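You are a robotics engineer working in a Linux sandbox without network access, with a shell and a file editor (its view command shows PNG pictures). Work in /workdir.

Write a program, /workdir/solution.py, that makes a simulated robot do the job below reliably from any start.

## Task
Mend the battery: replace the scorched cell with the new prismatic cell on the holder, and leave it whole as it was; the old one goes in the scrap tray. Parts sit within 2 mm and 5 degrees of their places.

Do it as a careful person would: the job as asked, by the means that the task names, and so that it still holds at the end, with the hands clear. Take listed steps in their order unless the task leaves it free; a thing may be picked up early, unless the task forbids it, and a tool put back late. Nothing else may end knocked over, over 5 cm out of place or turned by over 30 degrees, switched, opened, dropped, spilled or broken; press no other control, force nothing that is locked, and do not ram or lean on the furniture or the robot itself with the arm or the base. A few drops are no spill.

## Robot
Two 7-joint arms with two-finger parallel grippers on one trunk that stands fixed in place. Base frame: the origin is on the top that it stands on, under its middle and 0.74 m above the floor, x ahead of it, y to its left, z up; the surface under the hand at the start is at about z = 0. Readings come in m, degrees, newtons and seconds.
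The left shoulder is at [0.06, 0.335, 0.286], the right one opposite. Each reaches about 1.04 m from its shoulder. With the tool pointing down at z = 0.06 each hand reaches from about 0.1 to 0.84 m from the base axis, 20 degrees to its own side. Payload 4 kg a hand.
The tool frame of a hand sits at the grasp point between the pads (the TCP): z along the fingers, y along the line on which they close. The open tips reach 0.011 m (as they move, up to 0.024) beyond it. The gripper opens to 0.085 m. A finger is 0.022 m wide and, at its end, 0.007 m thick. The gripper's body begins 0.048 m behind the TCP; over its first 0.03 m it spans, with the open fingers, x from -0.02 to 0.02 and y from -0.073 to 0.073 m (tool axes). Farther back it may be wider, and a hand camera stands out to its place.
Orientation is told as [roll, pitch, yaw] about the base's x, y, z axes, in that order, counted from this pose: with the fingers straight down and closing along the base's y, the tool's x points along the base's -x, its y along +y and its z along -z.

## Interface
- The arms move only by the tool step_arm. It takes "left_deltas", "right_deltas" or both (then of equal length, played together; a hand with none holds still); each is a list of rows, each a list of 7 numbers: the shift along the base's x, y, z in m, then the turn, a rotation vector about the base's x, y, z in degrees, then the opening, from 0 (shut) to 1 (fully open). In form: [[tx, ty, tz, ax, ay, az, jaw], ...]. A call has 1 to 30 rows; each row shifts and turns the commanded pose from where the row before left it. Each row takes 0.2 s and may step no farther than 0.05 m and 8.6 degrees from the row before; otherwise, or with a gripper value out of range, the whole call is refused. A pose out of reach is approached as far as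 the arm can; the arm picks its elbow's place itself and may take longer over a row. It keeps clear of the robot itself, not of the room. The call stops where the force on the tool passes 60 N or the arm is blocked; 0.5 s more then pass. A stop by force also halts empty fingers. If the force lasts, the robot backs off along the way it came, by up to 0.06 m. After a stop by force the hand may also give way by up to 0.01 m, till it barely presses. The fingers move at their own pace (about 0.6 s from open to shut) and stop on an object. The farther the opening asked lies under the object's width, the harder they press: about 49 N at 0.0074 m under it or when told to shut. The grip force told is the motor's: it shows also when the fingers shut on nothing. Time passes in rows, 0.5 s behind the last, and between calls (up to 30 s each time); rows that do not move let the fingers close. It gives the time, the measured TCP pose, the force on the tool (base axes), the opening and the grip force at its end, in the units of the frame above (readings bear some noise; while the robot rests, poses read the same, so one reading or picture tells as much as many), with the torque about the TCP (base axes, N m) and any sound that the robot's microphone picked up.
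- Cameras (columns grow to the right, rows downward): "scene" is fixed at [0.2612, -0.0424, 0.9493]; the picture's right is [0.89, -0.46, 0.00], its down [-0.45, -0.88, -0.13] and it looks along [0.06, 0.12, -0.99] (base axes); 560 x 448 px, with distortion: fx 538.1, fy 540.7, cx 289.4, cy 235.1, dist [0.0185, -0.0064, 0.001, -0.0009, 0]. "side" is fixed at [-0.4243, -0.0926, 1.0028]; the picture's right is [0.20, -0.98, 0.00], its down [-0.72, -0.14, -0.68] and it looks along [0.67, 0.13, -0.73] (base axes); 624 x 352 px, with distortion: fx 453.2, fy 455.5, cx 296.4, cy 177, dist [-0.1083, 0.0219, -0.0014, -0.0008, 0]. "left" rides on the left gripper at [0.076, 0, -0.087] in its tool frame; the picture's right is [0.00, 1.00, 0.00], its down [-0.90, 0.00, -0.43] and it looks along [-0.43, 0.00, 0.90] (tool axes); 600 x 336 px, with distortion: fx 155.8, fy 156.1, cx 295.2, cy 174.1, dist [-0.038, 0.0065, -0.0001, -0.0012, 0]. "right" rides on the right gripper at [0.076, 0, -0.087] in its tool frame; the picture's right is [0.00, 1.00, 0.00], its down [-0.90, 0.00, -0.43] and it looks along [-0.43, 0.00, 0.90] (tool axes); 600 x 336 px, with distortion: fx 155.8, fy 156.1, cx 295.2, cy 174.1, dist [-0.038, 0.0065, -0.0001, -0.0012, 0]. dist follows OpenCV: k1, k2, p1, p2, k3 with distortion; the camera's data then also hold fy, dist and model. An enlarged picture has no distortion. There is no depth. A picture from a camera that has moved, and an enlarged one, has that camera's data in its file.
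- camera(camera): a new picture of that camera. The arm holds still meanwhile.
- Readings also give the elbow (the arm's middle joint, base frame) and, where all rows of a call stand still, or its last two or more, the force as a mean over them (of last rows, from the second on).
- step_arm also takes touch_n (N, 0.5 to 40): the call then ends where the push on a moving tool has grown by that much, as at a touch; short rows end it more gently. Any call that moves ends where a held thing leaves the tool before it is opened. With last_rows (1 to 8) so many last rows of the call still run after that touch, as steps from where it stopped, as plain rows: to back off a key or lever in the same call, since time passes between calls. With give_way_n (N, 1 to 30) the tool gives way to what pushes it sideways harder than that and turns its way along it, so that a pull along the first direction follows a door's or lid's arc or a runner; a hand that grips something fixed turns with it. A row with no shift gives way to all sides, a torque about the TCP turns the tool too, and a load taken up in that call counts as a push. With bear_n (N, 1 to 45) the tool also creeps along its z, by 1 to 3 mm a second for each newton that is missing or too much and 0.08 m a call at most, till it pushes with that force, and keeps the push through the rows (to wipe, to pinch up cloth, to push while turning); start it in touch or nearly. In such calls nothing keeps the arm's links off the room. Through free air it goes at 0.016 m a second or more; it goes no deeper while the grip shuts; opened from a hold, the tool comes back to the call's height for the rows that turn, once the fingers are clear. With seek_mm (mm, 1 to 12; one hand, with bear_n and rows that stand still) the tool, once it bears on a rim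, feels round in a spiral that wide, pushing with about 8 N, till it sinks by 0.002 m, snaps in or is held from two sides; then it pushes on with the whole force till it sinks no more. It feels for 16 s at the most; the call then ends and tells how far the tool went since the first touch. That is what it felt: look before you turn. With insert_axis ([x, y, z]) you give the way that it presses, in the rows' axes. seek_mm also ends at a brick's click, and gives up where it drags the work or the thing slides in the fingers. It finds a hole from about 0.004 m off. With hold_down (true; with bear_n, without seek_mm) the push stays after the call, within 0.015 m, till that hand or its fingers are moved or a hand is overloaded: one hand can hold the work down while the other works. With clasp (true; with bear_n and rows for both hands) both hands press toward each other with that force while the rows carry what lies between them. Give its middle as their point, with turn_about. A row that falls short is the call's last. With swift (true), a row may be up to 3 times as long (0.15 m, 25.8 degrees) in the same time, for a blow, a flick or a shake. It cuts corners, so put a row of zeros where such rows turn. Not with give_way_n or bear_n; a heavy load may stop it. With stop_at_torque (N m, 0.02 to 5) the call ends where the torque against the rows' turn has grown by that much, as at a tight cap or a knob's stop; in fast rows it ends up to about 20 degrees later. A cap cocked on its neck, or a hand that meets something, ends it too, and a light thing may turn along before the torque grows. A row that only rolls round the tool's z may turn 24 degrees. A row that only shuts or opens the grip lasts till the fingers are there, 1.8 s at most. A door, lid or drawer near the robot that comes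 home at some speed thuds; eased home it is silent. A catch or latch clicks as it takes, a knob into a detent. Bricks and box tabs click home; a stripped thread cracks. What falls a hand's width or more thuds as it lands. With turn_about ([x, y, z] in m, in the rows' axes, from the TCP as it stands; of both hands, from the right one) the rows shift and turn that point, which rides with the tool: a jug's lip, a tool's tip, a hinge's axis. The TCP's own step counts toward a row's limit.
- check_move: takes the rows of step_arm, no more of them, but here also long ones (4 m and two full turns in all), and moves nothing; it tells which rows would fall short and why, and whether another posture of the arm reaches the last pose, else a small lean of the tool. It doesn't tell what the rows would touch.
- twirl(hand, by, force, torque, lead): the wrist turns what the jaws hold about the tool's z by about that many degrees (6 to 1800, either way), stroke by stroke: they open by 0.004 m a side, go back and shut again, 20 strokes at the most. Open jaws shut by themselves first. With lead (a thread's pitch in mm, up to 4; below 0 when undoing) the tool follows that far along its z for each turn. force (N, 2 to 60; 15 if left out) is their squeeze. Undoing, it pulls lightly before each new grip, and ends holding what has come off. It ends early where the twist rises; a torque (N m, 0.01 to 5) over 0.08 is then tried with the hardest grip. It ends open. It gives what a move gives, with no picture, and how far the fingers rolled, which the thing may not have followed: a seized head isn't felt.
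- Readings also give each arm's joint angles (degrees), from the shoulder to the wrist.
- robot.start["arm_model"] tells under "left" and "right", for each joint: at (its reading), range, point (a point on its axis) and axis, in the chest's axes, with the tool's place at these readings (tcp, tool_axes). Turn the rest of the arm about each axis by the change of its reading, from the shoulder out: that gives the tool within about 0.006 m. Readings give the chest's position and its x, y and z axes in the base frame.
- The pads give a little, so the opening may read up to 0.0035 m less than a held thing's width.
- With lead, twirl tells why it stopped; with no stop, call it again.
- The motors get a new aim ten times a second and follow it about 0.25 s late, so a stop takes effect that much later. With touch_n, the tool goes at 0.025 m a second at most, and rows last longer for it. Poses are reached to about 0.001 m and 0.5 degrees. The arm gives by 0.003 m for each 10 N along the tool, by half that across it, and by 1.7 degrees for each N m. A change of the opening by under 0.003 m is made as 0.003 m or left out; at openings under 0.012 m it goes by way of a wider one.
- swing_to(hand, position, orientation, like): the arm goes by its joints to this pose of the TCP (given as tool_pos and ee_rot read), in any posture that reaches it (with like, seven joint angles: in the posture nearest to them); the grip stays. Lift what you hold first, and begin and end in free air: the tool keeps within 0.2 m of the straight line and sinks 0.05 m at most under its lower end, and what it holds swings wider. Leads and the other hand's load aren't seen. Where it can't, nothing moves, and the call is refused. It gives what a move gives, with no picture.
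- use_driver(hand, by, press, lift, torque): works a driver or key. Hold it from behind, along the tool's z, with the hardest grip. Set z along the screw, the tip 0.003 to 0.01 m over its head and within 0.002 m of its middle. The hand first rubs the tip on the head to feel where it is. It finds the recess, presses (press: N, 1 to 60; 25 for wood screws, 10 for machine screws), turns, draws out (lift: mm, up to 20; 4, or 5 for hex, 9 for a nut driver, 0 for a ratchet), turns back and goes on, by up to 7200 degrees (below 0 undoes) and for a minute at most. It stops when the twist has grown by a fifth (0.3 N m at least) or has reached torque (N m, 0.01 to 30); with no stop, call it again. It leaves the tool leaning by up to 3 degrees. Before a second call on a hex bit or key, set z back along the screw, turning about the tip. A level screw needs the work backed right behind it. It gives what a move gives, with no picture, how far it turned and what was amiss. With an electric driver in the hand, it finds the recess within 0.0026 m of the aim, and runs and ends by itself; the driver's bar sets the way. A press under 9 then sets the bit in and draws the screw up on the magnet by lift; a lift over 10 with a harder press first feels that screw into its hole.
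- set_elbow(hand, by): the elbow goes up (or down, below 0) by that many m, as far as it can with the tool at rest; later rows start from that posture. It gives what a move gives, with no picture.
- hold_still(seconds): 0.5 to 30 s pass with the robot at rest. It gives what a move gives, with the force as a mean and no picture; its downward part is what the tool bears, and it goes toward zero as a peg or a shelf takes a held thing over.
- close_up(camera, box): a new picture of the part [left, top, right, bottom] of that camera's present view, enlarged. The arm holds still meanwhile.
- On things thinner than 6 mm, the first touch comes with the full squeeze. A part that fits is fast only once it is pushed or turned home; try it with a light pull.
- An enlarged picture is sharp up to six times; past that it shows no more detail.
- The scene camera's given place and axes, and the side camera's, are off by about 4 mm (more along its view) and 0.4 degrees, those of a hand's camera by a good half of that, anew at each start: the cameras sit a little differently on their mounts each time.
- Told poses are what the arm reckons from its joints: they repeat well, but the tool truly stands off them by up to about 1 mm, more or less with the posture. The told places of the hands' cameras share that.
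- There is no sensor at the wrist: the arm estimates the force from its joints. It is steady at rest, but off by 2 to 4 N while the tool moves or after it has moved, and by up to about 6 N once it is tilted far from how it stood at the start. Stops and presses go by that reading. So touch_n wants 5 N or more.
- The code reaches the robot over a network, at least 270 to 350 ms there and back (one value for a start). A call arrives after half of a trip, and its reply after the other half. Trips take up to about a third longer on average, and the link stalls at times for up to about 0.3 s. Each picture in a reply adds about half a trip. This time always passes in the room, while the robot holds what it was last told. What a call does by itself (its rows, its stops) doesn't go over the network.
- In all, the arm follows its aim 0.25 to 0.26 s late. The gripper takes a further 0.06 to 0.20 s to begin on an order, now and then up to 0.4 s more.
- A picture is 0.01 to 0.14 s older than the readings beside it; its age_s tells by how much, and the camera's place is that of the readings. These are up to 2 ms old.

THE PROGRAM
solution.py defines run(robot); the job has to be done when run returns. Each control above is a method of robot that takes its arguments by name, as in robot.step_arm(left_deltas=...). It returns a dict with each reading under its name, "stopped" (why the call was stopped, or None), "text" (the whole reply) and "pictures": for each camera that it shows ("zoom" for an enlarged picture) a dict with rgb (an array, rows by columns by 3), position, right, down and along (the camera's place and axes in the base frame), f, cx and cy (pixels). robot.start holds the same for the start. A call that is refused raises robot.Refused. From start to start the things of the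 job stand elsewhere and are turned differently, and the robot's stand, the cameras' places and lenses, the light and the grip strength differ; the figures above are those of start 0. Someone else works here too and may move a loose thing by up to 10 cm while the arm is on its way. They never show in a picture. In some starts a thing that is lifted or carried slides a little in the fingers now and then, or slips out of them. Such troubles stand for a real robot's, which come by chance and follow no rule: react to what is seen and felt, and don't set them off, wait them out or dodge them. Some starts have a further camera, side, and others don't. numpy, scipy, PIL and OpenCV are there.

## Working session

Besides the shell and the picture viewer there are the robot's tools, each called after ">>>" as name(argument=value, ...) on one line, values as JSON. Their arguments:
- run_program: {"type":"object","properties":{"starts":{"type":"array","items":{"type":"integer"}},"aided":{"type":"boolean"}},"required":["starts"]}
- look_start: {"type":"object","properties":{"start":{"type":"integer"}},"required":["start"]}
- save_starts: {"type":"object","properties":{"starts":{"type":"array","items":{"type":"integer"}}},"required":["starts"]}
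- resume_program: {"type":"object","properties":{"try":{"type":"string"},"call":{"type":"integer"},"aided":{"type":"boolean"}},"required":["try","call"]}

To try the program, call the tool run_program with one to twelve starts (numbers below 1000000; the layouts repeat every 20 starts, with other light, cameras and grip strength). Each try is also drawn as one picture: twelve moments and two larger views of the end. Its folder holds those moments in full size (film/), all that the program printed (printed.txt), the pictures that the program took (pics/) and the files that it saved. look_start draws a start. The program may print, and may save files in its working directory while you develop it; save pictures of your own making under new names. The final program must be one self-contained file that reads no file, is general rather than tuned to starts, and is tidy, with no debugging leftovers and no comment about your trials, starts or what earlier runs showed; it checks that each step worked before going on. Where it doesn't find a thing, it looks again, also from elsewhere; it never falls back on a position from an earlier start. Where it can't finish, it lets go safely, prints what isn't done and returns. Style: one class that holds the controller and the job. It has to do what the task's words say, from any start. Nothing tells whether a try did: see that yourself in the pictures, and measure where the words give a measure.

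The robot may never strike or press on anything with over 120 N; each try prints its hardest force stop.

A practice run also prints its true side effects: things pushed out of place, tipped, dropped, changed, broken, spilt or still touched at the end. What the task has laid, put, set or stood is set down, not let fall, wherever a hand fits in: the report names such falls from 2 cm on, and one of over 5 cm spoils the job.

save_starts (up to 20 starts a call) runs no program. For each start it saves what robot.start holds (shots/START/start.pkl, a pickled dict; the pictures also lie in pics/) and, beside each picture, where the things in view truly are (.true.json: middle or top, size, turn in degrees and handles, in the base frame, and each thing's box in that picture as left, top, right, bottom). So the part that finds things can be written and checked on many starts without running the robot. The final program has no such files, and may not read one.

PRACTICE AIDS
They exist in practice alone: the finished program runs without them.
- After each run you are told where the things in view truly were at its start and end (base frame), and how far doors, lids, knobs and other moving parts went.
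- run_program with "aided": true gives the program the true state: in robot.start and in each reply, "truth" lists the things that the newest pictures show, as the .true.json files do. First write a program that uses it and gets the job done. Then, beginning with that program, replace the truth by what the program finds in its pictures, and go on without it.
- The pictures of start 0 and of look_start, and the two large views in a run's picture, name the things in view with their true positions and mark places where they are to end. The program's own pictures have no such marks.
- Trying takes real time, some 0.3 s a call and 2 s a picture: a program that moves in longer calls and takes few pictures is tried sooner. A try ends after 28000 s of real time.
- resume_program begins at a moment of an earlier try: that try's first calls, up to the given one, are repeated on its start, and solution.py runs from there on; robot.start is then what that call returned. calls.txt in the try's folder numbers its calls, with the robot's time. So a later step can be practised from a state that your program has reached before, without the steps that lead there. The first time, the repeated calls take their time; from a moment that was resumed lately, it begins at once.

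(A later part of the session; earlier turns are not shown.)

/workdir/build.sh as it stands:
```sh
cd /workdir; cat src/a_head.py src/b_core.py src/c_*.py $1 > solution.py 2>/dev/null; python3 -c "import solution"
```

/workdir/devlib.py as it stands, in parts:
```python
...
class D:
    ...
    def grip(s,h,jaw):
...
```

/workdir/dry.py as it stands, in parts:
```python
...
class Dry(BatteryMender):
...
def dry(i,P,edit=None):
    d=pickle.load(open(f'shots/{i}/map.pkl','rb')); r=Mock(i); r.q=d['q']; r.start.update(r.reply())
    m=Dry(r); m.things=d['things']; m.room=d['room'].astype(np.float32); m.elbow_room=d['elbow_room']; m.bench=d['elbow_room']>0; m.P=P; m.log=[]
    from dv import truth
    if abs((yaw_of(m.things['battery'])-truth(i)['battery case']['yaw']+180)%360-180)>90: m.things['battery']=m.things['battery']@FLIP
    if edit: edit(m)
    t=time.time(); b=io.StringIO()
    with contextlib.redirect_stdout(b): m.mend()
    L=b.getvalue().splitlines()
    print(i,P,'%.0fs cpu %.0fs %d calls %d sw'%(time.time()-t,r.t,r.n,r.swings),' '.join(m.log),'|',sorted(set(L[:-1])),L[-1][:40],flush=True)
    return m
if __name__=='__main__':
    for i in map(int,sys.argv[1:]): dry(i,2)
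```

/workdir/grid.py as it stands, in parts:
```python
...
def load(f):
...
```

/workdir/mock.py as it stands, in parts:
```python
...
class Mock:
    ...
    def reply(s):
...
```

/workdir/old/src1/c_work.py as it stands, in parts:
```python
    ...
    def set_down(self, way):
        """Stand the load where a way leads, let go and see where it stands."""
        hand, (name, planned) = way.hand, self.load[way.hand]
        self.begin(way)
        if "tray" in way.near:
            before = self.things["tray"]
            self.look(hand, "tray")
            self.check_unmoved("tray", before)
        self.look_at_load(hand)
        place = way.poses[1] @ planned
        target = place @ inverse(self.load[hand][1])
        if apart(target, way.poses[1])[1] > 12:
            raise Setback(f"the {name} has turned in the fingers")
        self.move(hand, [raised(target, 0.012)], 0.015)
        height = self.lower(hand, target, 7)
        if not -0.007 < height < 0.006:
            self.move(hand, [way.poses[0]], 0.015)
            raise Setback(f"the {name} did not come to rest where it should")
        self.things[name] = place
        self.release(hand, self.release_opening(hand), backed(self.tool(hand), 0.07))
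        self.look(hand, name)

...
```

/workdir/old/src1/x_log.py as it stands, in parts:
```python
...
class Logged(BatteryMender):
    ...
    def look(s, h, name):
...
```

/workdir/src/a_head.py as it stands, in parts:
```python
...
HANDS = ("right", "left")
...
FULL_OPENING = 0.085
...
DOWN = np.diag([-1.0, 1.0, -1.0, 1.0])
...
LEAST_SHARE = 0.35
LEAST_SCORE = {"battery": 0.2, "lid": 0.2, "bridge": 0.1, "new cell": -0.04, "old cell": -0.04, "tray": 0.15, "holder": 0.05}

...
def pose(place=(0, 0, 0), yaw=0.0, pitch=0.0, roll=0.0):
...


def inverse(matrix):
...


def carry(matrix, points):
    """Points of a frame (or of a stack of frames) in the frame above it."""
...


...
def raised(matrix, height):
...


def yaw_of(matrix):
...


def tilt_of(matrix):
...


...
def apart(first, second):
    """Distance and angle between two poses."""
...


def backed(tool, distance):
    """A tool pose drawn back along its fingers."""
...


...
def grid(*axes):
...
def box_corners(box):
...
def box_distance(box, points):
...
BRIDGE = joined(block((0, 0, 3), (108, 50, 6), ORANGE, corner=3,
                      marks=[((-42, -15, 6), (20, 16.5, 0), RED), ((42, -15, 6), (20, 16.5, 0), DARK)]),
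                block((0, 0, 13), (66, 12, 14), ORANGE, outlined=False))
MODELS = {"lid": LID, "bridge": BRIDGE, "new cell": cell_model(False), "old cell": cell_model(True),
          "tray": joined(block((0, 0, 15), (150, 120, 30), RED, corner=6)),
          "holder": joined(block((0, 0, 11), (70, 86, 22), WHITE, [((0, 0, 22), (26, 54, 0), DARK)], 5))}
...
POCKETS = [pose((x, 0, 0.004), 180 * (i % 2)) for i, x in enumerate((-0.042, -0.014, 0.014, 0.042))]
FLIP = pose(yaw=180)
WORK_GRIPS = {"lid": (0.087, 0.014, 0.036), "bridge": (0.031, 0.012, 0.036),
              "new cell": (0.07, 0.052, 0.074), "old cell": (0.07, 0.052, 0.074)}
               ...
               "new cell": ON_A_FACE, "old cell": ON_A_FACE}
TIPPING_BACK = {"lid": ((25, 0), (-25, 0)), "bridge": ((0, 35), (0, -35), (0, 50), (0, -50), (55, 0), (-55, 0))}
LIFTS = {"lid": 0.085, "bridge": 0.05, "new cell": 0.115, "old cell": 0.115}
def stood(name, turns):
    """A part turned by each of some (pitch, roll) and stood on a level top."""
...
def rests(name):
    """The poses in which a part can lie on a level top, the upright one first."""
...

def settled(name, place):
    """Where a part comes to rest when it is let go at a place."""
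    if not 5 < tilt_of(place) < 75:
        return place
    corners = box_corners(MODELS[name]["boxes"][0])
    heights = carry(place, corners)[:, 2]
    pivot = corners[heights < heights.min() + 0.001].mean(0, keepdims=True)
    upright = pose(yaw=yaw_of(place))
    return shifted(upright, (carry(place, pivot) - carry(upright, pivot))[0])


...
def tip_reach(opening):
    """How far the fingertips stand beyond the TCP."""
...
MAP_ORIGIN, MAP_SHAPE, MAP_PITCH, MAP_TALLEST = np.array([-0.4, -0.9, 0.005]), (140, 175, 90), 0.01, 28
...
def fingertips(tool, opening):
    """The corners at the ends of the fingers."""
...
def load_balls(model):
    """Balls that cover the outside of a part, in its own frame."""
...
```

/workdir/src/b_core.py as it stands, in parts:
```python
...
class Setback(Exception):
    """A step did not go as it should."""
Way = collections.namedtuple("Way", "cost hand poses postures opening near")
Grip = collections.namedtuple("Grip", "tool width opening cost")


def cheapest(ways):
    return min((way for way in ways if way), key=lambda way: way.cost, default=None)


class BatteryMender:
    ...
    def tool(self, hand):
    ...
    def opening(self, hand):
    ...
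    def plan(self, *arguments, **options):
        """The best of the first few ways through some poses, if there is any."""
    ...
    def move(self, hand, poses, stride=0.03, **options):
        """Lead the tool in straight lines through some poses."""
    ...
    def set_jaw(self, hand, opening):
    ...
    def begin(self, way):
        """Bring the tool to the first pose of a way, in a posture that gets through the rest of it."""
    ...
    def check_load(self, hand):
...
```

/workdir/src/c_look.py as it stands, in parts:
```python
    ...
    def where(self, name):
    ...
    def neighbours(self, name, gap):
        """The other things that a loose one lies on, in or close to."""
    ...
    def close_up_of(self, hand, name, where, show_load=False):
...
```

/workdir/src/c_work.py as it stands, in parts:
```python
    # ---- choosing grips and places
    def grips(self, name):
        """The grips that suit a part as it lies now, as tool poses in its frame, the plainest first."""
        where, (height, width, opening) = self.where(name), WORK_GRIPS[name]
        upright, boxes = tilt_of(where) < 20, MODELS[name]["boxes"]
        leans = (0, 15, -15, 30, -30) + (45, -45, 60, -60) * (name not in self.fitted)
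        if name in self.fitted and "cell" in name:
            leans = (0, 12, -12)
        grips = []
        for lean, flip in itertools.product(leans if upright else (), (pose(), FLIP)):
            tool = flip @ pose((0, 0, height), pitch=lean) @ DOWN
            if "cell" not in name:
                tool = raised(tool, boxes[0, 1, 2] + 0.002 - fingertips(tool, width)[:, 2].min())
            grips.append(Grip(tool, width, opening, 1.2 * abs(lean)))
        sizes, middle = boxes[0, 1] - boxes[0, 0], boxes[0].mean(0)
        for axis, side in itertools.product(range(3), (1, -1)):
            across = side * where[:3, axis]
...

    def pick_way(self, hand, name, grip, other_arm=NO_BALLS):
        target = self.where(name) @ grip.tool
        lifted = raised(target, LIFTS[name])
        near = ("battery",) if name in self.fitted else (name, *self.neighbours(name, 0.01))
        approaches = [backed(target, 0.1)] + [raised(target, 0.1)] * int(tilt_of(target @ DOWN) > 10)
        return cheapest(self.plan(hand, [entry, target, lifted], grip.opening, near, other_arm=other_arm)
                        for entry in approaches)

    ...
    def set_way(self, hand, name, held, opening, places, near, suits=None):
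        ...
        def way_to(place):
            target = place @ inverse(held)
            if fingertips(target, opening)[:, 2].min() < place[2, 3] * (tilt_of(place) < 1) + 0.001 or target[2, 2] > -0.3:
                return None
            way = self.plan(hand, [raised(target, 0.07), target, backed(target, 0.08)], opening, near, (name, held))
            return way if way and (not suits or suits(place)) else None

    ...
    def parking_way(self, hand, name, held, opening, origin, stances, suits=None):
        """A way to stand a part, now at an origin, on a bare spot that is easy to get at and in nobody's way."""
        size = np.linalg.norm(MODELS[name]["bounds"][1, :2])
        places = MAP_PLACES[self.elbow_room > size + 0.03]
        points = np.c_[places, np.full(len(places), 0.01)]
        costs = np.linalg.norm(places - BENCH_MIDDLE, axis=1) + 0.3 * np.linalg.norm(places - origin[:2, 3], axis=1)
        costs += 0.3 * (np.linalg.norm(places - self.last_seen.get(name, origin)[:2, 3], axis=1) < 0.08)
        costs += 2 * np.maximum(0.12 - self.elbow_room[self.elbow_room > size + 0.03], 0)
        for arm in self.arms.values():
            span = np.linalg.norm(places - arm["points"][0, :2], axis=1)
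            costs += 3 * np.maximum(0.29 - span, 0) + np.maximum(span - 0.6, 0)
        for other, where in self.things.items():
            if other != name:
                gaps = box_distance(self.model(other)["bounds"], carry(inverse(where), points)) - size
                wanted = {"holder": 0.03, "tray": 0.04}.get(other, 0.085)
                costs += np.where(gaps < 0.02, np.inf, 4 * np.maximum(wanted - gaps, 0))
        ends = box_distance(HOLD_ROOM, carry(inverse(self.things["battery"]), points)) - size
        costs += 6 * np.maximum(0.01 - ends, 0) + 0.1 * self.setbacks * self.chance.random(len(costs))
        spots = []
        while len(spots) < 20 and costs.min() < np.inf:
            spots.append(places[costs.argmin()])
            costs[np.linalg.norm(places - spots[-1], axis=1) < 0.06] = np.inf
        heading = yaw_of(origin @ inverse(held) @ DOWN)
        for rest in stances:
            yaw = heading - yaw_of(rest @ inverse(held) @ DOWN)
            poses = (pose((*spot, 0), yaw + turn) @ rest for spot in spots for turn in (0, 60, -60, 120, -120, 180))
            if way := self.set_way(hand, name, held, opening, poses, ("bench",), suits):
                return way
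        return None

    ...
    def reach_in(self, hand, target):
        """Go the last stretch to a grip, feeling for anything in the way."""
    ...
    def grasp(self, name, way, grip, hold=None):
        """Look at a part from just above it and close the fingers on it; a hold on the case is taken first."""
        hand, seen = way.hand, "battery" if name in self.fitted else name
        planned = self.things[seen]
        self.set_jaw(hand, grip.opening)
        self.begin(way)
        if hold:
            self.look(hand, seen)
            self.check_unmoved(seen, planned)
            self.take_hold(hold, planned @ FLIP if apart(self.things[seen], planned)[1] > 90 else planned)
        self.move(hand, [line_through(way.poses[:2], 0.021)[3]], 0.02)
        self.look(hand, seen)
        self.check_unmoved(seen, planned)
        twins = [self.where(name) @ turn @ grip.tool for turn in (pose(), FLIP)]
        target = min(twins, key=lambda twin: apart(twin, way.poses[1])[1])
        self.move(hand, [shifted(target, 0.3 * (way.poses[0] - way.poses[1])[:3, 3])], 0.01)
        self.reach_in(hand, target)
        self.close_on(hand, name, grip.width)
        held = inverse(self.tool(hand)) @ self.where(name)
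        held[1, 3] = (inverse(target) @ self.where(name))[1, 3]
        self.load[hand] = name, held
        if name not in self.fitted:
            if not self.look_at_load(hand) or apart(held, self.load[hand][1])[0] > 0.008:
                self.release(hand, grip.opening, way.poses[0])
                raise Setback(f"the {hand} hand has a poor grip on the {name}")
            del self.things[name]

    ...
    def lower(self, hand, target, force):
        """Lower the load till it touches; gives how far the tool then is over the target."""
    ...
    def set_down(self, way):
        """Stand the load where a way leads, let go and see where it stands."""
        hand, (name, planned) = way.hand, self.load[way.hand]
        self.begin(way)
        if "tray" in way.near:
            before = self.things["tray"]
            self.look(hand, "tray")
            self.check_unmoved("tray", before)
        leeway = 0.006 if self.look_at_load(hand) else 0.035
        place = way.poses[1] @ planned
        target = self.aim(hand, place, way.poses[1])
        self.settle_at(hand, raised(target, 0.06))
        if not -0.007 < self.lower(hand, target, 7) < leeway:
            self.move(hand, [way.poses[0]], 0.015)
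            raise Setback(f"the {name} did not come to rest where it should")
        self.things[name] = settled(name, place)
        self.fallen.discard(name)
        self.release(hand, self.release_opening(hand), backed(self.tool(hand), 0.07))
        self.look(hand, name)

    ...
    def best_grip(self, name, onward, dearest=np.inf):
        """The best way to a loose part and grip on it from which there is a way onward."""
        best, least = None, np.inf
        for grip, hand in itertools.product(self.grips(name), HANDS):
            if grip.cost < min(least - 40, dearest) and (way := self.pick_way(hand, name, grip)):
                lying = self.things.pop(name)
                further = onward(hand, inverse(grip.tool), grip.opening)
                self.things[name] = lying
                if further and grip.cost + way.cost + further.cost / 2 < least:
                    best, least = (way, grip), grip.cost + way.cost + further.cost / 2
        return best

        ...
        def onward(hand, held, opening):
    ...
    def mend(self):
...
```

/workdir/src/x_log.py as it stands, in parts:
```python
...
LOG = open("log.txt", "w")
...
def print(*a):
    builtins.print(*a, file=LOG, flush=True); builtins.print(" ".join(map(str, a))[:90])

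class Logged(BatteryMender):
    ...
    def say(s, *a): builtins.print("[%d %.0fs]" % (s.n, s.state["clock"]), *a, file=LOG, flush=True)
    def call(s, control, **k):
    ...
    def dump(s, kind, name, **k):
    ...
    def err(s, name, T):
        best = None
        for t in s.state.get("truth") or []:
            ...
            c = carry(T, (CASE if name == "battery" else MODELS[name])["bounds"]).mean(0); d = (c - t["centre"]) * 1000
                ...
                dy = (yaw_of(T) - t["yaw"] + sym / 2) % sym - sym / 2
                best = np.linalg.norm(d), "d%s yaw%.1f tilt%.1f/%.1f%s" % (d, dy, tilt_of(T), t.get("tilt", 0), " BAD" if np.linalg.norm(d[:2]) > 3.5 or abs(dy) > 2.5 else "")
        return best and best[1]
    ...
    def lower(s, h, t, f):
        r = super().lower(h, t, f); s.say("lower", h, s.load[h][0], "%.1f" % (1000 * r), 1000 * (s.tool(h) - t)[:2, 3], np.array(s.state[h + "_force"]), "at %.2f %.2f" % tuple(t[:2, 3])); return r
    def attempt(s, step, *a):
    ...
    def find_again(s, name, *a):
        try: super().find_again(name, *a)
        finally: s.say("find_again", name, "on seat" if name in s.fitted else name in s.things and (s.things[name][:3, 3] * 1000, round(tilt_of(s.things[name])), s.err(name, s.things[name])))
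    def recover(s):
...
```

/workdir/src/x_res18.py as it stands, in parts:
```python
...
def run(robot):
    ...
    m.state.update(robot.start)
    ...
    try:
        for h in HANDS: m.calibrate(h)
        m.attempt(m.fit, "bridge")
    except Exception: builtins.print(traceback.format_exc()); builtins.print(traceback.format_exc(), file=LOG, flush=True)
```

```bash
cd /workdir && python3 - <<'E'
s=open('src/x_res18.py').read()
s=s.replace('''        m.attempt(m.fit, "bridge")
''','''        def tr(tag):
            m.close_up_of(h, "bridge", m.tool(h) @ held, True)
            builtins.print(tag, round(m.opening(h) * 1000, 1), m.state[h + "_force"], m.tool(h)[:3, 3] * 1000, [(t["centre"], t["yaw"], t["tilt"]) for t in m.state["truth"] if "bridge" in t["name"]])
        W = m.things["bridge"]; mid = carry(W, [(0, 0, 0.003)])[0]
        tools = [pose((*mid[:2], tip_reach(0.043) + 0.0015), yaw_of(W)) @ f @ DOWN for f in (pose(), FLIP)]
        plans = [(m.plan(h, [backed(t, 0.1), raised(t, 0.003)], 0.064, ("bridge",)), t) for t in tools for h in HANDS]
        way, t = min([p for p in plans if p[0]], key=lambda p: p[0].cost); h = way.hand
        m.set_jaw(h, 0.064); m.begin(way); m.move(h, [backed(t, 0.05)]); m.look(h, "bridge")
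        W = m.things["bridge"]; mid = carry(W, [(0, 0, 0.003)])[0]; t[:2, 3] = mid[:2]
        m.reach_in(h, t); held = inverse(m.tool(h)) @ W; tr("before")
        m.set_jaw(h, 0); tr("closed")
        m.move(h, [raised(t, 0.04)], 0.01); tr("lifted")
        m.call("hold_still", seconds=5); tr("later")
        m.move(h, [raised(t, 0.08) @ pose(pitch=30)], 0.01); tr("turned")
''')
open('src/x_res18b.py','w').write(s)
E
sh build.sh "src/x_log.py src/x_res18b.py"
```

```text
(no output)
```

>>> resume_program(try="018_start18", call=379, aided=true)

```text
start 18: the program ran to its end; ended at 793 s after 25 calls; force stops 0; side effects: rm bridge is still touched; picture: runs/020_start18/film.png
truly, at the start (base frame, m): battery case middle [0.255, -0.185, 0.031], turned -16.0 degrees; prismatic cell middle [0.059, -0.174, 0.044], turned 97.0 degrees; battery case lid middle [0.255, -0.185, 0.087], turned -16.0 degrees; scrap tray top [0.25, 0.12, 0.004], turned -90.0 degrees; leaflet middle [0.508, -0.065, 0.133], turned -104.0 degrees; holder middle [0.23, -0.37, 0.011], turned -90.0 degrees; seal bin middle [0.56, -0.68, 0.025], turned -90.0 degrees; scrap tray middle [0.25, 0.12, 0.015], turned -90.0 degrees
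truly, at the end (base frame, m): battery case middle [0.255, -0.187, 0.031], turned -18.0 degrees; prismatic cell middle [0.215, -0.174, 0.048], turned -18.0 degrees; prismatic cell middle [0.241, -0.182, 0.048], turned 162.0 degrees; prismatic cell middle [0.268, -0.191, 0.048], turned -18.0 degrees; prismatic cell middle [0.294, -0.2, 0.048], turned 162.0 degrees; contact bridge middle [0.481, -0.391, 0.104], turned 108.0 degrees; battery case lid middle [0.349, 0.29, 0.039], turned -16.0 degrees; scorched cell middle [0.251, 0.123, 0.048], turned -47.0 degrees; scrap tray top [0.25, 0.12, 0.004], turned -90.0 degrees; holder middle [0.23, -0.37, 0.011], turned -90.0 degrees; seal bin middle [0.56, -0.68, 0.025], turned -90.0 degrees; leaflet middle [0.508, -0.064, 0.133], turned -104.0 degrees; tag bin middle [0.56, 0.38, 0.025], turned -90.0 degrees; scrap tray middle [0.25, 0.12, 0.015], turned -90.0 degrees
before 64.4 [-1.8, -0.5, 0.3] [ 480.1 -395.1   22.6] [([0.476, -0.394, 0.012], 109.0, 142)]
closed 19.9 [-0.7, -1.5, 1.7] [ 480.7 -394.7   24.2] [([0.48, -0.393, 0.026], 108.0, 88)]
lifted 19.9 [-1.0, 0.4, -1.7] [ 479.7 -394.1   62. ] [([0.479, -0.392, 0.063], 108.0, 88)]
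later 19.5 [-1.2, 0.5, -1.7] [ 479.7 -394.3   61.8] [([0.479, -0.392, 0.063], 108.0, 88)]
turned 19.5 [-4.1, -1.1, -0.9] [ 481.2 -394.1  103.9] [([0.481, -0.392, 0.104], 108.0, 89)]
```

```bash
cd /workdir && cat > ed.py <<'E'
H,C,L,W='src/a_head.py','src/b_core.py','src/c_look.py','src/c_work.py'
def sub(f,a,b,n=1):
    s=open(f).read(); assert s.count(a)>=1,(f,a); assert n==0 or s.count(a)==n,(f,a,s.count(a)); open(f,'w').write(s.replace(a,b))
def between(f,a,b,new):
    s=open(f).read(); i=s.index(a); j=s.index(b,i); open(f,'w').write(s[:i]+new+s[j:])
E
python3 - <<'E'
from ed import *
sub(C,'"tool width opening cost")','"tool held width opening cost")')
between(W,'    def grips(self, name):','    def pick_way(','''    def grips(self, name):
        """The grips that suit a part as it lies now, the plainest first."""
        grips = list(top_grips(name, name in self.fitted)) if tilt_of(self.where(name)) < 20 else []
        if name not in self.fitted:
            grips += [*side_grips(name, self.things[name]), *scooping_grips(name, self.things[name])]
        return sorted(grips, key=lambda grip: grip.cost)

''')
sub(C,'''def cheapest(ways):''','''def top_grips(name, fitted):
    """Grips on the handle or the upper end of an upright part; their tool poses are in the part's frame."""
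    height, width, opening = WORK_GRIPS[name]
    leans = (0, 15, -15, 30, -30) + (45, -45, 60, -60) * (not fitted)
    for lean, flip in itertools.product((0, 12, -12) if fitted and "cell" in name else leans, (pose(), FLIP)):
        tool = flip @ pose((0, 0, height), pitch=lean) @ DOWN
        if "cell" not in name:
            tool = raised(tool, MODELS[name]["boxes"][0, 1, 2] + 0.002 - fingertips(tool, width)[:, 2].min())
        yield Grip(tool, inverse(tool), width, opening, 1.2 * abs(lean))


def side_grips(name, where):
    """Grips across the body of a part, however it lies."""
    body = MODELS[name]["boxes"][0]
    sizes = body[1] - body[0]
    slants = [(0, 0), (0, 0.012), (20, 0), (20, 0.01), (35, 0), (35, 0.01), (50, 0), (62, 0)]
    slants += [(-lean, -aside) for lean, aside in slants[1:]]
    for axis, side in itertools.product(np.flatnonzero((sizes > 0.01) & (sizes < 0.07)), (1, -1)):
        across, width = side * where[:3, axis], sizes[axis]
        if abs(across[2]) > 0.7:
            continue
        ahead = np.cross(across, (0, 0, 1)) / np.linalg.norm(across[:2])
        frame = pose(carry(where, body).mean(0))
        frame[:3, :3] = np.c_[ahead, across, np.cross(ahead, across)]
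        spare = max(np.abs(ahead @ where[:3, :3]) @ sizes / 2 - 0.016, 0)
        for lean, aside in slants:
            tool = frame @ pose((np.clip(aside, -spare, spare), 0, 0), pitch=lean) @ DOWN
            nearest = carry(inverse(tool) @ where, box_corners(MODELS[name]["bounds"]))[:, 2].min()
            tool = backed(tool, max(-nearest - 0.028, 0))
            tool = inverse(where) @ raised(tool, max(0.003 - fingertips(tool, width)[:, 2].min(), 0))
            pads = grid([0], [0], tip_reach(width) - np.arange(0.004, 0.03, 0.003))
            if box_distance(body, carry(tool, pads)).min() < 0:
                yield Grip(tool, inverse(tool), width, min(width + 0.02, FULL_OPENING), 80 + abs(lean) + 2000 * abs(aside))


def scooping_grips(name, where):
    """Grips on a bridge that lies aslant on its back: the closing fingers stand it up on its lower long edge."""
    if name != "bridge" or where[2, 2] > 0 or abs(where[2, 1]) < 0.45:
        return
    middle = carry(where, BRIDGE["boxes"][0]).mean(0)
    floor = max(carry(where, box_corners(BRIDGE["boxes"][0]))[:, 2].min(), 0) * (middle[2] > 0.022)
    frame = pose((*middle[:2], floor), yaw_of(where))
    on_edge = frame @ stood(name, [(0, np.copysign(90, where[2, 1]))])[0]
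    for lean, flip in itertools.product((0, 15, -15), (pose(), FLIP)):
        tool = frame @ flip @ pose(pitch=lean) @ DOWN
        tool = backed(tool, (floor + 0.0015 - fingertips(tool, 0.043)[:, 2].min()) / -tool[2, 2])
        yield Grip(inverse(where) @ tool, inverse(tool) @ on_edge, 0.02, 0.064, 80 + 2 * abs(lean))


def cheapest(ways):''')
sub(W,'further = onward(hand, inverse(grip.tool), grip.opening)','further = onward(hand, grip.held, min(grip.width + 0.022, FULL_OPENING))')
sub(W,'''        twins = [self.where(name) @ turn @ grip.tool for turn in (pose(), FLIP)]
        target = min(twins, key=lambda twin: apart(twin, way.poses[1])[1])
''','''        twins = [(self.where(name) @ turn @ grip.tool, grip.held @ turn) for turn in (pose(), FLIP)]
        target, centred = min(twins, key=lambda twin: apart(twin[0], way.poses[1])[1])
''')
sub(W,'''        held = inverse(self.tool(hand)) @ self.where(name)
        held[1, 3] = (inverse(target) @ self.where(name))[1, 3]
''','''        held = inverse(self.tool(hand)) @ target @ centred
        held[1, 3] = centred[1, 3]
''')
sub(W,'''            if fingertips(target, opening)[:, 2].min() < place[2, 3] * (tilt_of(place) < 1) + 0.001 or target[2, 2] > -0.3:
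                return None
''','''            lack = (0.005 if "tray" in near else 0.001) - fingertips(target, opening)[:, 2].min()
            if lack > 0.012 * tips_back(place) or target[2, 2] > -0.3:
                return None
            target = raised(target, max(lack, 0))
''')
sub(W,'''        if not -0.007 < self.lower(hand, target, 7) < leeway:
            self.move(hand, [way.poses[0]], 0.015)
            raise Setback(f"the {name} did not come to rest where it should")
''','''        height = self.lower(hand, target, 7)
        if tips_back(place) and height < 0:
            self.move(hand, [target])
        elif not -0.007 < height < leeway:
            self.move(hand, [way.poses[0]], 0.015)
            raise Setback(f"the {name} did not come to rest where it should")
''')
sub(H,'''def settled(name, place):
    """Where a part comes to rest when it is let go at a place."""
    if not 5 < tilt_of(place) < 75:
        return place
''','''def tips_back(place):
    return 10 < tilt_of(place) < 75


def settled(name, place):
    """Where a part comes to rest when it is let go at a place."""
    if not tips_back(place):
        return place
''')
sub(H,'(carry(place, pivot) - carry(upright, pivot))[0])','(carry(place, pivot) - carry(upright, pivot))[0] * (1, 1, 0))')
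sub(H,'"bridge": ((0, 35), (0, -35), (0, 50), (0, -50), (55, 0), (-55, 0))}','"bridge": ((0, 55), (0, -55), (55, 0), (-55, 0))}')
E
sh build.sh && cat > dryfall.py <<'E'
"""plan-only test: a part lies fallen at random places; can it be brought to its goal?"""
from dry import *
import collections
def trial(i,name,k,seed):
    rng=np.random.default_rng(seed)
    d=pickle.load(open(f'shots/{i}/map.pkl','rb')); r=Mock(i); r.q=d['q']; r.start.update(r.reply())
    m=Dry(r); m.things=d['things']; m.room=d['room'].astype(np.float32); m.elbow_room=d['elbow_room']; m.bench=d['elbow_room']>0; m.log=[]
    m.pocket=2; m.seats['old cell']=m.seats['new cell']=POCKETS[2]; m.things.pop('new cell')
    m.fitted={'old cell':set(),'new cell':set(),'bridge':{'new cell'},'lid':{'new cell','bridge'}}[name]
    rest=rests(name)[k]
    while True:
        p=m.things['battery'][:2,3]+rng.normal(0,.15,2); T=pose((*p,0),rng.uniform(0,360))@rest
        P=carry(T,np.vstack([load_balls(MODELS[name])[:,:3]]))
        c=np.rint((P[:,:2]-MAP_ORIGIN[:2])/MAP_PITCH).astype(int)
        if (c<0).any() or (c>=MAP_SHAPE[:2]).any() or m.elbow_room[c[:,0],c[:,1]].min()<.02: continue
        m.things[name]=T
        if not m.neighbours(name,0.002): break
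    t=time.time(); b=io.StringIO()
    with contextlib.redirect_stdout(b): ok=m.attempt(m.scrap_old_cell) if name=='old cell' else m.attempt(m.fit,name)
    print('OK  ' if ok else 'FAIL',i,name,k,seed,'at %.2f %.2f'%tuple(p),m.neighbours(name,.03) if name in m.things else '','%.0fs cpu'%(time.time()-t),' '.join(m.log),'|',sorted(set(b.getvalue().splitlines())),flush=True)
    return m
if __name__=='__main__':
    S.ATTEMPTS=2
    name,k=sys.argv[1],int(sys.argv[2])
    for seed in range(int(sys.argv[3]),int(sys.argv[4])): trial(seed%20,name,k,seed)
E
export OMP_NUM_THREADS=1; (timeout 500 python3 dryfall.py bridge 1 0 20 > o1.txt 2>&1 &  timeout 500 python3 dryfall.py lid 3 0 20 > o2.txt 2>&1; wait); cut -c1-200 o1.txt o2.txt
```

```text
FAIL 0 bridge 1 0 at 0.44 0.02 ('battery', 'tray') 7s cpu  | ['Setback: no hand can get at the bridge']
OK   1 bridge 1 1 at 0.27 0.02  2s cpu bridge:r0 set(0.30,-0.06) bridge:r0 fit | []
OK   2 bridge 1 2 at 0.30 0.12  2s cpu bridge:r0 set(0.20,0.07) bridge:r0 fit | []
OK   3 bridge 1 3 at 0.52 -0.55  3s cpu bridge:r15 set(0.38,-0.17) bridge:r0 fit | []
OK   4 bridge 1 4 at 0.23 0.06  3s cpu bridge:r0 set(0.32,0.21) bridge:r0 fit | []
FAIL 5 bridge 1 5 at 0.36 -0.03  157s cpu bridge:r15 set(0.32,-0.10) bridge:r0 set(0.29,-0.04) bridge:r0 set(0.31,-0.12) bridge:r0 set(0.29,-0.04) bridge:r0 set(0.31,-0.12) bridge:r0 set(0.30,-0.04) b
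OK   6 bridge 1 6 at 0.33 0.07  4s cpu bridge:l0 set(0.32,0.21) bridge:r0 fit | []
OK   7 bridge 1 7 at 0.26 -0.16  4s cpu bridge:l0 set(0.19,0.07) bridge:l0 fit | []
OK   8 bridge 1 8 at 0.28 -0.54  7s cpu bridge:r0 set(0.46,0.05) bridge:l0 fit | []
OK   9 bridge 1 9 at 0.27 -0.16  3s cpu bridge:l0 set(0.46,0.08) bridge:l0 fit | []
OK   10 bridge 1 10 at 0.20 -0.21  3s cpu bridge:l0 set(0.39,-0.29) bridge:r0 fit | []
FAIL 11 bridge 1 11 at 0.53 -0.13 ('battery',) 8s cpu  | ['Setback: no hand can get at the bridge']
OK   12 bridge 1 12 at 0.25 -0.22  3s cpu bridge:l0 set(0.35,-0.30) bridge:l0 fit | []
OK   13 bridge 1 13 at 0.22 -0.03  3s cpu bridge:l0 set(0.53,0.11) bridge:l0 fit | []
OK   14 bridge 1 14 at 0.35 -0.05  3s cpu bridge:r0 set(0.29,-0.11) bridge:r0 fit | []
OK   15 bridge 1 15 at 0.12 -0.13  3s cpu bridge:l0 set(0.41,0.22) bridge:l0 fit | []
OK   16 bridge 1 16 at 0.45 0.35  2s cpu bridge:l0 set(0.49,0.28) bridge:l0 fit | []
OK   17 bridge 1 17 at 0.37 -0.45  2s cpu bridge:r0 set(0.35,-0.25) bridge:l0 fit | []
FAIL 18 bridge 1 18 at 0.20 -0.10 ('battery',) 5s cpu  | ['Setback: no hand can get at the bridge']
OK   19 bridge 1 19 at 0.46 0.23  2s cpu bridge:l0 set(0.51,0.16) bridge:l0 fit | []
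OK   0 lid 3 0 at 0.31 0.21  6s cpu lid:r50 set(0.35,0.29) lid:l0 fit | []
OK   1 lid 3 1 at 0.27 0.02  6s cpu lid:r50 set(0.30,-0.12) lid:r0 fit | []
OK   2 lid 3 2 at 0.27 0.15  6s cpu lid:l50 set(0.23,0.11) lid:r0 fit | []
FAIL 3 lid 3 3 at 0.15 -0.10 ('battery',) 10s cpu  | ['Setback: no hand can get at the lid']
OK   4 lid 3 4 at 0.26 0.07  7s cpu lid:r50 set(0.29,0.21) lid:r0 fit | []
FAIL 5 lid 3 5 at 0.26 -0.13  198s cpu lid:r50 set(0.33,-0.21) lid:l0 set(0.30,-0.05) lid:r0 set(0.32,-0.13) lid:r0 set(0.30,-0.05) lid:r0 set(0.31,-0.13) lid:l0 set(0.30,-0.05) lid:r0 set(0.32,-0.14)
OK   6 lid 3 6 at 0.32 -0.18  9s cpu lid:r50 set(0.32,0.25) lid:r0 fit | []
OK   7 lid 3 7 at 0.26 -0.16  8s cpu lid:r50 set(0.22,0.11) lid:r0 fit | []
OK   8 lid 3 8 at 0.28 -0.54  10s cpu lid:r35 set(0.44,0.07) lid:l20 set(0.44,0.08) lid:r0 fit | []
OK   9 lid 3 9 at 0.26 -0.29  14s cpu lid:r20 set(0.51,0.15) lid:r20 set(0.55,0.11) lid:l0 fit | []
OK   10 lid 3 10 at 0.20 -0.21  6s cpu lid:r50 set(0.60,-0.13) lid:r0 fit | []
OK   11 lid 3 11 at 0.20 -0.05  8s cpu lid:l50 set(0.33,0.24) lid:r0 fit | []
OK   12 lid 3 12 at 0.25 -0.22  6s cpu lid:r50 set(0.33,-0.27) lid:r0 fit | []
OK   13 lid 3 13 at 0.55 0.09  6s cpu lid:l50 set(0.43,0.27) lid:l0 fit | []
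OK   14 lid 3 14 at 0.35 -0.05  7s cpu lid:l50 set(0.28,-0.08) lid:l0 fit | []
OK   15 lid 3 15 at 0.12 -0.13  12s cpu lid:l20 set(0.31,-0.44) lid:r20 set(0.38,-0.46) lid:r0 fit | []
OK   16 lid 3 16 at 0.45 0.35  5s cpu lid:r50 set(0.52,0.27) lid:l0 fit | []
OK   17 lid 3 17 at 0.37 -0.45  5s cpu lid:l50 set(0.35,-0.21) lid:l0 fit | []
OK   18 lid 3 18 at 0.20 -0.10  13s cpu lid:l20 set(0.39,-0.48) lid:r62 fit | []
OK   19 lid 3 19 at 0.46 0.23  6s cpu lid:r50 set(0.53,0.20) lid:l0 fit | []
```

```bash
cd /workdir && sh build.sh "src/x_log.py src/x_res18.py"
```

```text
(no output)
```

>>> resume_program(try="018_start18", call=379, aided=true)

```text
start 18: the program ran to its end; ended at 908 s after 86 calls; force stops 0; side effects: none; picture: runs/021_start18/film.png
truly, at the start (base frame, m): battery case middle [0.255, -0.185, 0.031], turned -16.0 degrees; prismatic cell middle [0.059, -0.174, 0.044], turned 97.0 degrees; battery case lid middle [0.255, -0.185, 0.087], turned -16.0 degrees; scrap tray top [0.25, 0.12, 0.004], turned -90.0 degrees; leaflet middle [0.508, -0.065, 0.133], turned -104.0 degrees; holder middle [0.23, -0.37, 0.011], turned -90.0 degrees; seal bin middle [0.56, -0.68, 0.025], turned -90.0 degrees; scrap tray middle [0.25, 0.12, 0.015], turned -90.0 degrees
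truly, at the end (base frame, m): battery case middle [0.255, -0.188, 0.031], turned -18.0 degrees; prismatic cell middle [0.215, -0.175, 0.048], turned -18.0 degrees; prismatic cell middle [0.242, -0.184, 0.048], turned 162.0 degrees; prismatic cell middle [0.268, -0.193, 0.048], turned -18.0 degrees; prismatic cell middle [0.295, -0.201, 0.048], turned 162.0 degrees; contact bridge middle [0.255, -0.188, 0.095], turned -18.0 degrees; battery case lid middle [0.349, 0.29, 0.039], turned -16.0 degrees; scorched cell middle [0.251, 0.123, 0.048], turned -47.0 degrees; scrap tray top [0.25, 0.12, 0.004], turned -90.0 degrees; holder middle [0.23, -0.37, 0.011], turned -90.0 degrees; leaflet middle [0.508, -0.064, 0.133], turned -104.0 degrees; scrap tray middle [0.25, 0.12, 0.015], turned -90.0 degrees; seal bin middle [0.56, -0.68, 0.025], turned -90.0 degrees
```

```bash
cd /workdir && cut -c1-200 runs/021_start18/log.txt
```

```text
[8 760s] == fit bridge  
[12 772s] look bridge [0.99, 0.99, 0.99] lean moved 1.2 d[ 0.3 -1.   0.8] yaw179.4 tilt140.6/142.0 BAD
[18 782s] close right bridge 19.5 lean 0 [-3.3  0.4 -2.2] 57.8
[19 782s] load right bridge [0.88, 0.87, 0.33, 0.6, 0.6]  slid [-0.8 -0.  -1.2] [-0.   0.1 -0. ] d[-0.  -1.   1.5] yaw179.4 tilt90.0/89.0 BAD
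[20 784s]     z right 73.8 [-3.9 -0.8 -5.7] [ 0.1 -0.4  0.8]
[27 801s] load right bridge [0.78, 0.82, 0.12, 0.92, 0.44]  slid [-2.7 -1.1 15.1] [-0.1 -4.4 -0.2] d[ 0.4 -6.1 -7.5] yaw177.0 tilt54.7/55.0 BAD
[32 811s] lower right bridge -inf [ 0.7 -0.1] [-0.2 -0.5 -2.9] at 0.32 -0.04
[36 816s] look bridge [0.94]  moved 16.8 d[-0.2 -0.  -1.1] yaw-0.0 tilt0.0/0.0
[49 848s] look bridge [0.92, 0.94]  moved 1.1 d[-0.   0.1 -0.1] yaw0.1 tilt0.0/0.0
[55 858s] close left bridge 12.1 lean 0 [ 1.1  0.5 -1.6] 57.6
[56 858s] load left bridge [0.87, 0.5, 0.75, 0.78, 0.77]  slid [ 0.  -0.1 -0.7] [-0.   0.4  0. ] d[0.1 0.1 0.7] yaw0.1 tilt0.4/0.0
[57 861s]     z left 82.2 [ 2.2  0.5 -0.5] [-2.5  2.  -2.1]
[61 871s] look battery [0.64, 0.64]  moved 0.9 d[-0.   0.3 -0.1] yaw-0.2 tilt0.0/0.0
[62 871s] load left bridge [0.94, 0.27, 0.63, 0.94, 0.79]  slid [0.1 0.  0.1] [-0. -0.  0.] d[ 0.9 -0.5  0.5] yaw-0.5 tilt0.4/0.0
[63 874s]     z left 161.1 [ 1.2  0.8 -0.5] [-2.5  2.1 -2.1]
[67 879s] load left bridge [0.94, 0.94, 0.89, 0.26, 0.57]  slid [ 0.1 -0.  -0.1] [-0.   0.1  0. ] d[0.1 0.2 0.4] yaw-0.0 tilt0.1/0.0
[68 881s]     z left 161.0 [ 0.7  1.1 -1.1] [-2.5  2.1 -2.1]
[73 889s] lower left bridge 1.2 [-0.7 -0.6] [ 1.7 -1.   2. ] at 0.25 -0.19
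[74 890s]     z left 117.7 [1.  1.7 4.8] [-2.6  2.1 -2.2]
[75 892s]     z left 117.6 [-0.3  3.6  8.8] [-2.6  2.1 -2.1]
[76 893s]     z left 117.6 [ 0.1  3.8 12. ] [-2.6  2.2 -2.1]
[77 894s]     z left 117.5 [-0.2  4.7 15.5] [-2.6  2.1 -2.1]
[78 896s]     z left 117.5 [-0.9  5.8 18.9] [-2.7  2.1 -2. ]
[79 897s]     z left 117.6 [-1.6  5.4 22.1] [-2.6  2.1 -2.1]
[80 898s]     z left 117.5 [-2.2  6.4 25.6] [-2.7  2.  -2.1]
[81 900s]     z left 117.4 [-2.4  7.  27.1] [-2.7  2.1 -2.1]
[82 901s]     step_arm   ['heard: snap']
[82 901s]     z left 116.3 [-3.6  7.2 29.2] [-2.6  2.1 -2.1]
[83 902s]     z left 116.4 [ 0.7 -1.   4.5] [-2.7  2.1 -2.1]
[86 907s] look battery [0.73, 0.73]  moved 1.7 d[1.  0.  0.2] yaw-0.4 tilt0.0/0.0
```

```bash
cd /workdir && python3 - <<'E'
from ed import *
sub(W,'''                lying = self.things.pop(name)
                further = onward(hand, grip.held, min(grip.width + 0.022, FULL_OPENING))
                self.things[name] = lying
''','''                lying, state = self.things.pop(name), self.state
                self.state = {**state, hand + "_joint angles": way.postures[-1]}
                further = onward(hand, grip.held, min(grip.width + 0.022, FULL_OPENING))
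                self.things[name], self.state = lying, state
''')
sub(W,'''                if further and grip.cost + way.cost + further.cost / 2 < least:
                    best, least = (way, grip), grip.cost + way.cost + further.cost / 2
''','''                if further and grip.cost + way.cost + further.cost < least:
                    best, least = (way, grip), grip.cost + way.cost + further.cost
''')
E
cat > src/x_drop.py <<'E'

class Dropper(Logged):
    """practice only: lets go of the load now and then, to test the recovery"""
    rate, left = 1 / 45, 4
    def due(s, h, seconds):
        if not hasattr(s, "dice"): s.dice = np.random.default_rng(int(1e4 * sum(s.robot.start["right_tool_pos"]) + s.robot.start["pictures"]["scene"]["rgb"].sum()) % 2**31)
        return s.load[h] and s.load[h][0] not in s.fitted and s.left > 0 and s.setbacks < 4 and s.dice.random() < seconds * s.rate
    def drop(s, h):
        s.left -= 1; name = s.load[h][0]
        s.say("DROP", name, "from", (s.tool(h) @ s.load[h][1])[:3, 3] * 1000)
        s.set_jaw(h, 0); s.check_load(h)
    def rows(s, h, rows, **k):
        if not k and len(rows) > 3 and np.abs(np.array(rows)[:, :3]).max() > 0.004 and s.due(h, 0.2 * len(rows)):
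            n = s.dice.integers(1, min(len(rows), 26)); wide = min(s.opening(h) / FULL_OPENING + 0.3, 1)
            R = [[*map(float, r), 0.0] for r in rows[:n]] + [[*map(float, r), wide] for r in rows[n:n + 2]] + [[0] * 6 + [wide]] * 2
            s.call("step_arm", **{h + "_deltas": R}); s.drop(h); return None
        return super().rows(h, rows, **k)
    def call(s, control, **k):
        r = super().call(control, **k)
        if control == "swing_to" and not r and s.due(k["hand"], 1.5):
            s.set_jaw(k["hand"], s.opening(k["hand"]) + 0.025); s.drop(k["hand"])
        return r
Logged_ = Logged
def run(robot):
    m = Dropper(robot)
    pickle.dump(dict(robot.start), open("start.pkl", "wb"))
    try: m.mend()
    except Exception: builtins.print(traceback.format_exc()); builtins.print(traceback.format_exc(), file=LOG, flush=True)
E
python3 - <<'E'
from ed import *
sub('src/x_log.py','''        finally: s.say("find_again", name, "on seat" if name in s.fitted else name in s.things and (s.things[name][:3, 3] * 1000, round(tilt_of(s.things[name])), s.err(name, s.things[name])))''',
'''        finally: s.say("find_again", name, "on seat" if name in s.fitted else name in s.things and (s.things[name][:3, 3] * 1000, round(tilt_of(s.things[name])), s.neighbours(name, 0.02), s.err(name, s.things[name])),
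                       "TRUE", [(t["centre"], t["yaw"], t.get("tilt", 0)) for t in s.state.get("truth") or [] if "centre" in t and {"new cell": "prismatic", "old cell": "scorched"}.get(name, name) in t["name"]])''')
sub('src/x_log.py','''" BAD" if np.linalg.norm(d[:2]) > 3.5 or abs(dy) > 2.5 else ""''','''" BAD" if np.linalg.norm(d[:2]) > 3.5 or abs(dy) > 2.5 and tilt_of(T) < 20 or abs(tilt_of(T) - t.get("tilt", 0)) > 5 else ""''')
sub('src/x_log.py','''builtins.print(" ".join(map(str, a))[:90])''','''"Setback" in str(a[0]) or builtins.print(" ".join(map(str, a))[:90])''')
E
sh build.sh "src/x_log.py src/x_drop.py"; cat > sm.sh <<'E'
# summary of a run's logs
for d in runs/$1_start*; do echo "=== $d"; grep -E "Setback|BAD|NONE|STOPPED|find_again|nudge|Traceback|Error|DROP|Not done|mended|push" $d/log.txt | uniq -c | sed -E 's/^ +1 //; s/; the commanded pose is now the measured one//; s/array//' | cut -c1-${2:-210}; done
E
```

```text
(no output)
```

>>> run_program(starts=[20,22,23,28,32,33], aided=true)

```text
start 20: the program ran to its end; ended at 682 s after 369 calls; force stops 0; side effects: none; picture: runs/022_start20/film.png
truly, at the start (base frame, m): battery case middle [0.361, -0.012, 0.031], turned -104.0 degrees; prismatic cell middle [0.247, 0.029, 0.044], turned 110.0 degrees; battery case lid middle [0.361, -0.012, 0.087], turned -104.0 degrees; scrap tray top [0.457, 0.155, 0.004], turned 151.0 degrees; leaflet middle [0.473, -0.18, 0.133], turned -133.0 degrees; scrap tray middle [0.457, 0.155, 0.015], turned 151.0 degrees; holder middle [0.219, -0.106, 0.011], turned -135.0 degrees
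truly, at the end (base frame, m): battery case middle [0.365, -0.018, 0.031], turned -106.0 degrees; prismatic cell middle [0.376, 0.023, 0.048], turned -106.0 degrees; prismatic cell middle [0.369, -0.004, 0.048], turned 74.0 degrees; prismatic cell middle [0.361, -0.031, 0.048], turned -105.0 degrees; prismatic cell middle [0.354, -0.058, 0.048], turned 75.0 degrees; contact bridge middle [0.365, -0.018, 0.095], turned -106.0 degrees; battery case lid middle [0.365, -0.018, 0.087], turned -106.0 degrees; scorched cell middle [0.456, 0.158, 0.048], turned -30.0 degrees; scrap tray top [0.459, 0.156, 0.004], turned 150.0 degrees; leaflet middle [0.473, -0.18, 0.133], turned -133.0 degrees; holder middle [0.219, -0.106, 0.011], turned -135.0 degrees; seal bin middle [0.233, -0.559, 0.025], turned -135.0 degrees
The battery is mended.

start 22: the program ran to its end; ended at 1334 s after 605 calls; force stops 0; side effects: none; picture: runs/022_start22/film.png
truly, at the start (base frame, m): battery case middle [0.348, 0.0, 0.031], turned -91.0 degrees; prismatic cell middle [0.247, -0.091, 0.044], turned -164.0 degrees; battery case lid middle [0.348, 0.0, 0.087], turned -91.0 degrees; scrap tray top [0.509, 0.156, 0.004], turned -135.0 degrees; leaflet middle [0.53, -0.213, 0.133], turned -145.0 degrees; scrap tray middle [0.509, 0.156, 0.015], turned -135.0 degrees; holder middle [0.148, -0.177, 0.011], turned -135.0 degrees
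truly, at the end (base frame, m): battery case middle [0.351, -0.004, 0.031], turned -92.0 degrees; prismatic cell middle [0.352, 0.038, 0.048], turned -92.0 degrees; prismatic cell middle [0.351, 0.01, 0.048], turned 88.0 degrees; prismatic cell middle [0.363, -0.018, 0.069], turned -92.0 degrees; prismatic cell middle [0.349, -0.046, 0.048], turned 88.0 degrees; contact bridge middle [0.201, 0.08, 0.01], turned -32.0 degrees; battery case lid middle [0.349, 0.28, 0.039], turned -31.0 degrees; scorched cell middle [0.51, 0.155, 0.048], turned -91.0 degrees; scrap tray top [0.509, 0.156, 0.004], turned -135.0 degrees; leaflet middle [0.53, -0.213, 0.133], turned -145.0 degrees; scrap tray middle [0.509, 0.156, 0.015], turned -135.0 degrees; holder middle [0.148, -0.177, 0.011], turned -135.0 degrees
Not done: put in the new cell; put the bridge back; put the lid back

start 23: the program ran to its end; ended at 538 s after 262 calls; force stops 0; side effects: none; picture: runs/022_start23/film.png
truly, at the start (base frame, m): battery case middle [0.21, -0.171, 0.031], turned -110.0 degrees; prismatic cell middle [0.422, -0.383, 0.044], turned 65.0 degrees; battery case lid middle [0.21, -0.171, 0.087], turned -110.0 degrees; scrap tray top [0.35, 0.12, 0.004], turned -90.0 degrees; leaflet middle [0.567, -0.125, 0.133], turned -86.0 degrees; holder middle [0.33, -0.37, 0.011], turned -90.0 degrees; scrap tray middle [0.35, 0.12, 0.015], turned -90.0 degrees; seal bin middle [0.66, -0.68, 0.025], turned -90.0 degrees
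truly, at the end (base frame, m): battery case middle [0.209, -0.172, 0.031], turned -111.0 degrees; prismatic cell middle [0.223, -0.132, 0.048], turned -111.0 degrees; prismatic cell middle [0.214, -0.159, 0.048], turned 69.0 degrees; prismatic cell middle [0.422, -0.383, 0.044], turned 65.0 degrees; prismatic cell middle [0.194, -0.212, 0.048], turned 70.0 degrees; contact bridge middle [0.2, 0.111, 0.01], turned -50.0 degrees; battery case lid middle [0.381, -0.179, 0.039], turned -111.0 degrees; scorched cell middle [0.36, 0.071, 0.048], turned -61.0 degrees; scrap tray top [0.35, 0.118, 0.004], turned -90.0 degrees; holder middle [0.33, -0.37, 0.011], turned -90.0 degrees; leaflet middle [0.567, -0.125, 0.133], turned -86.0 degrees
Not done: put the scorched cell in the tray; put in the new cell; put the bridge back; put

start 28: the program ran to its end; ended at 451 s after 260 calls; force stops 0; side effects: none; picture: runs/022_start28/film.png
truly, at the start (base frame, m): battery case middle [0.328, -0.199, 0.031], turned -101.0 degrees; prismatic cell middle [0.141, -0.175, 0.044], turned -45.0 degrees; battery case lid middle [0.328, -0.199, 0.087], turned -101.0 degrees; scrap tray top [0.3, 0.12, 0.004], turned -90.0 degrees; leaflet middle [0.505, -0.279, 0.133], turned -88.0 degrees; holder middle [0.28, -0.37, 0.011], turned -90.0 degrees; scrap tray middle [0.3, 0.12, 0.015], turned -90.0 degrees; seal bin middle [0.61, -0.68, 0.025], turned -90.0 degrees
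truly, at the end (base frame, m): battery case middle [0.329, -0.198, 0.031], turned -101.0 degrees; prismatic cell middle [0.327, -0.212, 0.048], turned -101.0 degrees; battery case lid middle [0.329, -0.198, 0.087], turned -101.0 degrees; scorched cell middle [0.303, 0.121, 0.048], turned -90.0 degrees; scrap tray top [0.3, 0.12, 0.004], turned -90.0 degrees; leaflet middle [0.505, -0.279, 0.133], turned -88.0 degrees; holder middle [0.28, -0.37, 0.011], turned -90.0 degrees; scrap tray middle [0.3, 0.12, 0.015], turned -90.0 degrees
The battery is mended.

start 32: the program ran to its end; ended at 543 s after 314 calls; force stops 0; side effects: none; picture: runs/022_start32/film.png
truly, at the start (base frame, m): battery case middle [0.347, -0.019, 0.031], turned -86.0 degrees; prismatic cell middle [0.246, -0.112, 0.044], turned 140.0 degrees; battery case lid middle [0.347, -0.019, 0.087], turned -86.0 degrees; scrap tray top [0.161, 0.052, 0.004], turned -32.0 degrees; leaflet middle [0.556, 0.081, 0.133], turned -42.0 degrees; holder middle [0.46, -0.134, 0.011], turned -45.0 degrees; scrap tray middle [0.161, 0.052, 0.015], turned -32.0 degrees; copper shunt middle [0.371, -0.562, 0.01], turned -48.0 degrees
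truly, at the end (base frame, m): battery case middle [0.344, -0.014, 0.031], turned -87.0 degrees; prismatic cell middle [0.342, 0.028, 0.048], turned -87.0 degrees; prismatic cell middle [0.344, 0.0, 0.048], turned 93.0 degrees; prismatic cell middle [0.345, -0.028, 0.048], turned -87.0 degrees; prismatic cell middle [0.347, -0.056, 0.048], turned 93.0 degrees; contact bridge middle [0.344, -0.014, 0.095], turned -87.0 degrees; battery case lid middle [0.344, -0.014, 0.087], turned 93.0 degrees; scorched cell middle [0.156, 0.05, 0.048], turned 58.0 degrees; scrap tray top [0.161, 0.052, 0.004], turned -32.0 degrees; tag bin middle [0.163, 0.629, 0.025], turned -45.0 degrees; holder middle [0.46, -0.134, 0.011], turned -45.0 degrees; copper shunt middle [0.371, -0.562, 0.01], turned -48.0 degrees
The battery is mended.

start 33: the program ran to its end; ended at 721 s after 391 calls; force stops 0; side effects: none; picture: runs/022_start33/film.png
truly, at the start (base frame, m): battery case middle [0.26, -0.138, 0.031], turned -128.0 degrees; prismatic cell middle [-0.002, -0.136, 0.044], turned 138.0 degrees; battery case lid middle [0.26, -0.138, 0.087], turned -128.0 degrees; scrap tray top [0.337, 0.067, 0.004], turned -124.0 degrees; leaflet middle [0.528, -0.139, 0.133], turned -144.0 degrees; scrap tray middle [0.337, 0.067, 0.015], turned -124.0 degrees; seal bin middle [0.163, -0.559, 0.025], turned -135.0 degrees
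truly, at the end (base frame, m): battery case middle [0.259, -0.14, 0.031], turned -128.0 degrees; prismatic cell middle [0.285, -0.107, 0.048], turned -128.0 degrees; prismatic cell middle [0.268, -0.129, 0.048], turned 52.0 degrees; prismatic cell middle [0.251, -0.151, 0.048], turned -128.0 degrees; prismatic cell middle [0.233, -0.173, 0.048], turned 52.0 degrees; contact bridge middle [0.259, -0.14, 0.095], turned -128.0 degrees; battery case lid middle [0.259, -0.14, 0.087], turned -128.0 degrees; scorched cell middle [0.337, 0.07, 0.048], turned 100.0 degrees; scrap tray top [0.338, 0.067, 0.004], turned -124.0 degrees; leaflet middle [0.528, -0.139, 0.133], turned -144.0 degrees; scrap tray middle [0.338, 0.067, 0.015], turned -124.0 degrees; holder middle [0.151, -0.11, 0.011], turned -135.0 degrees
The battery is mended.
```

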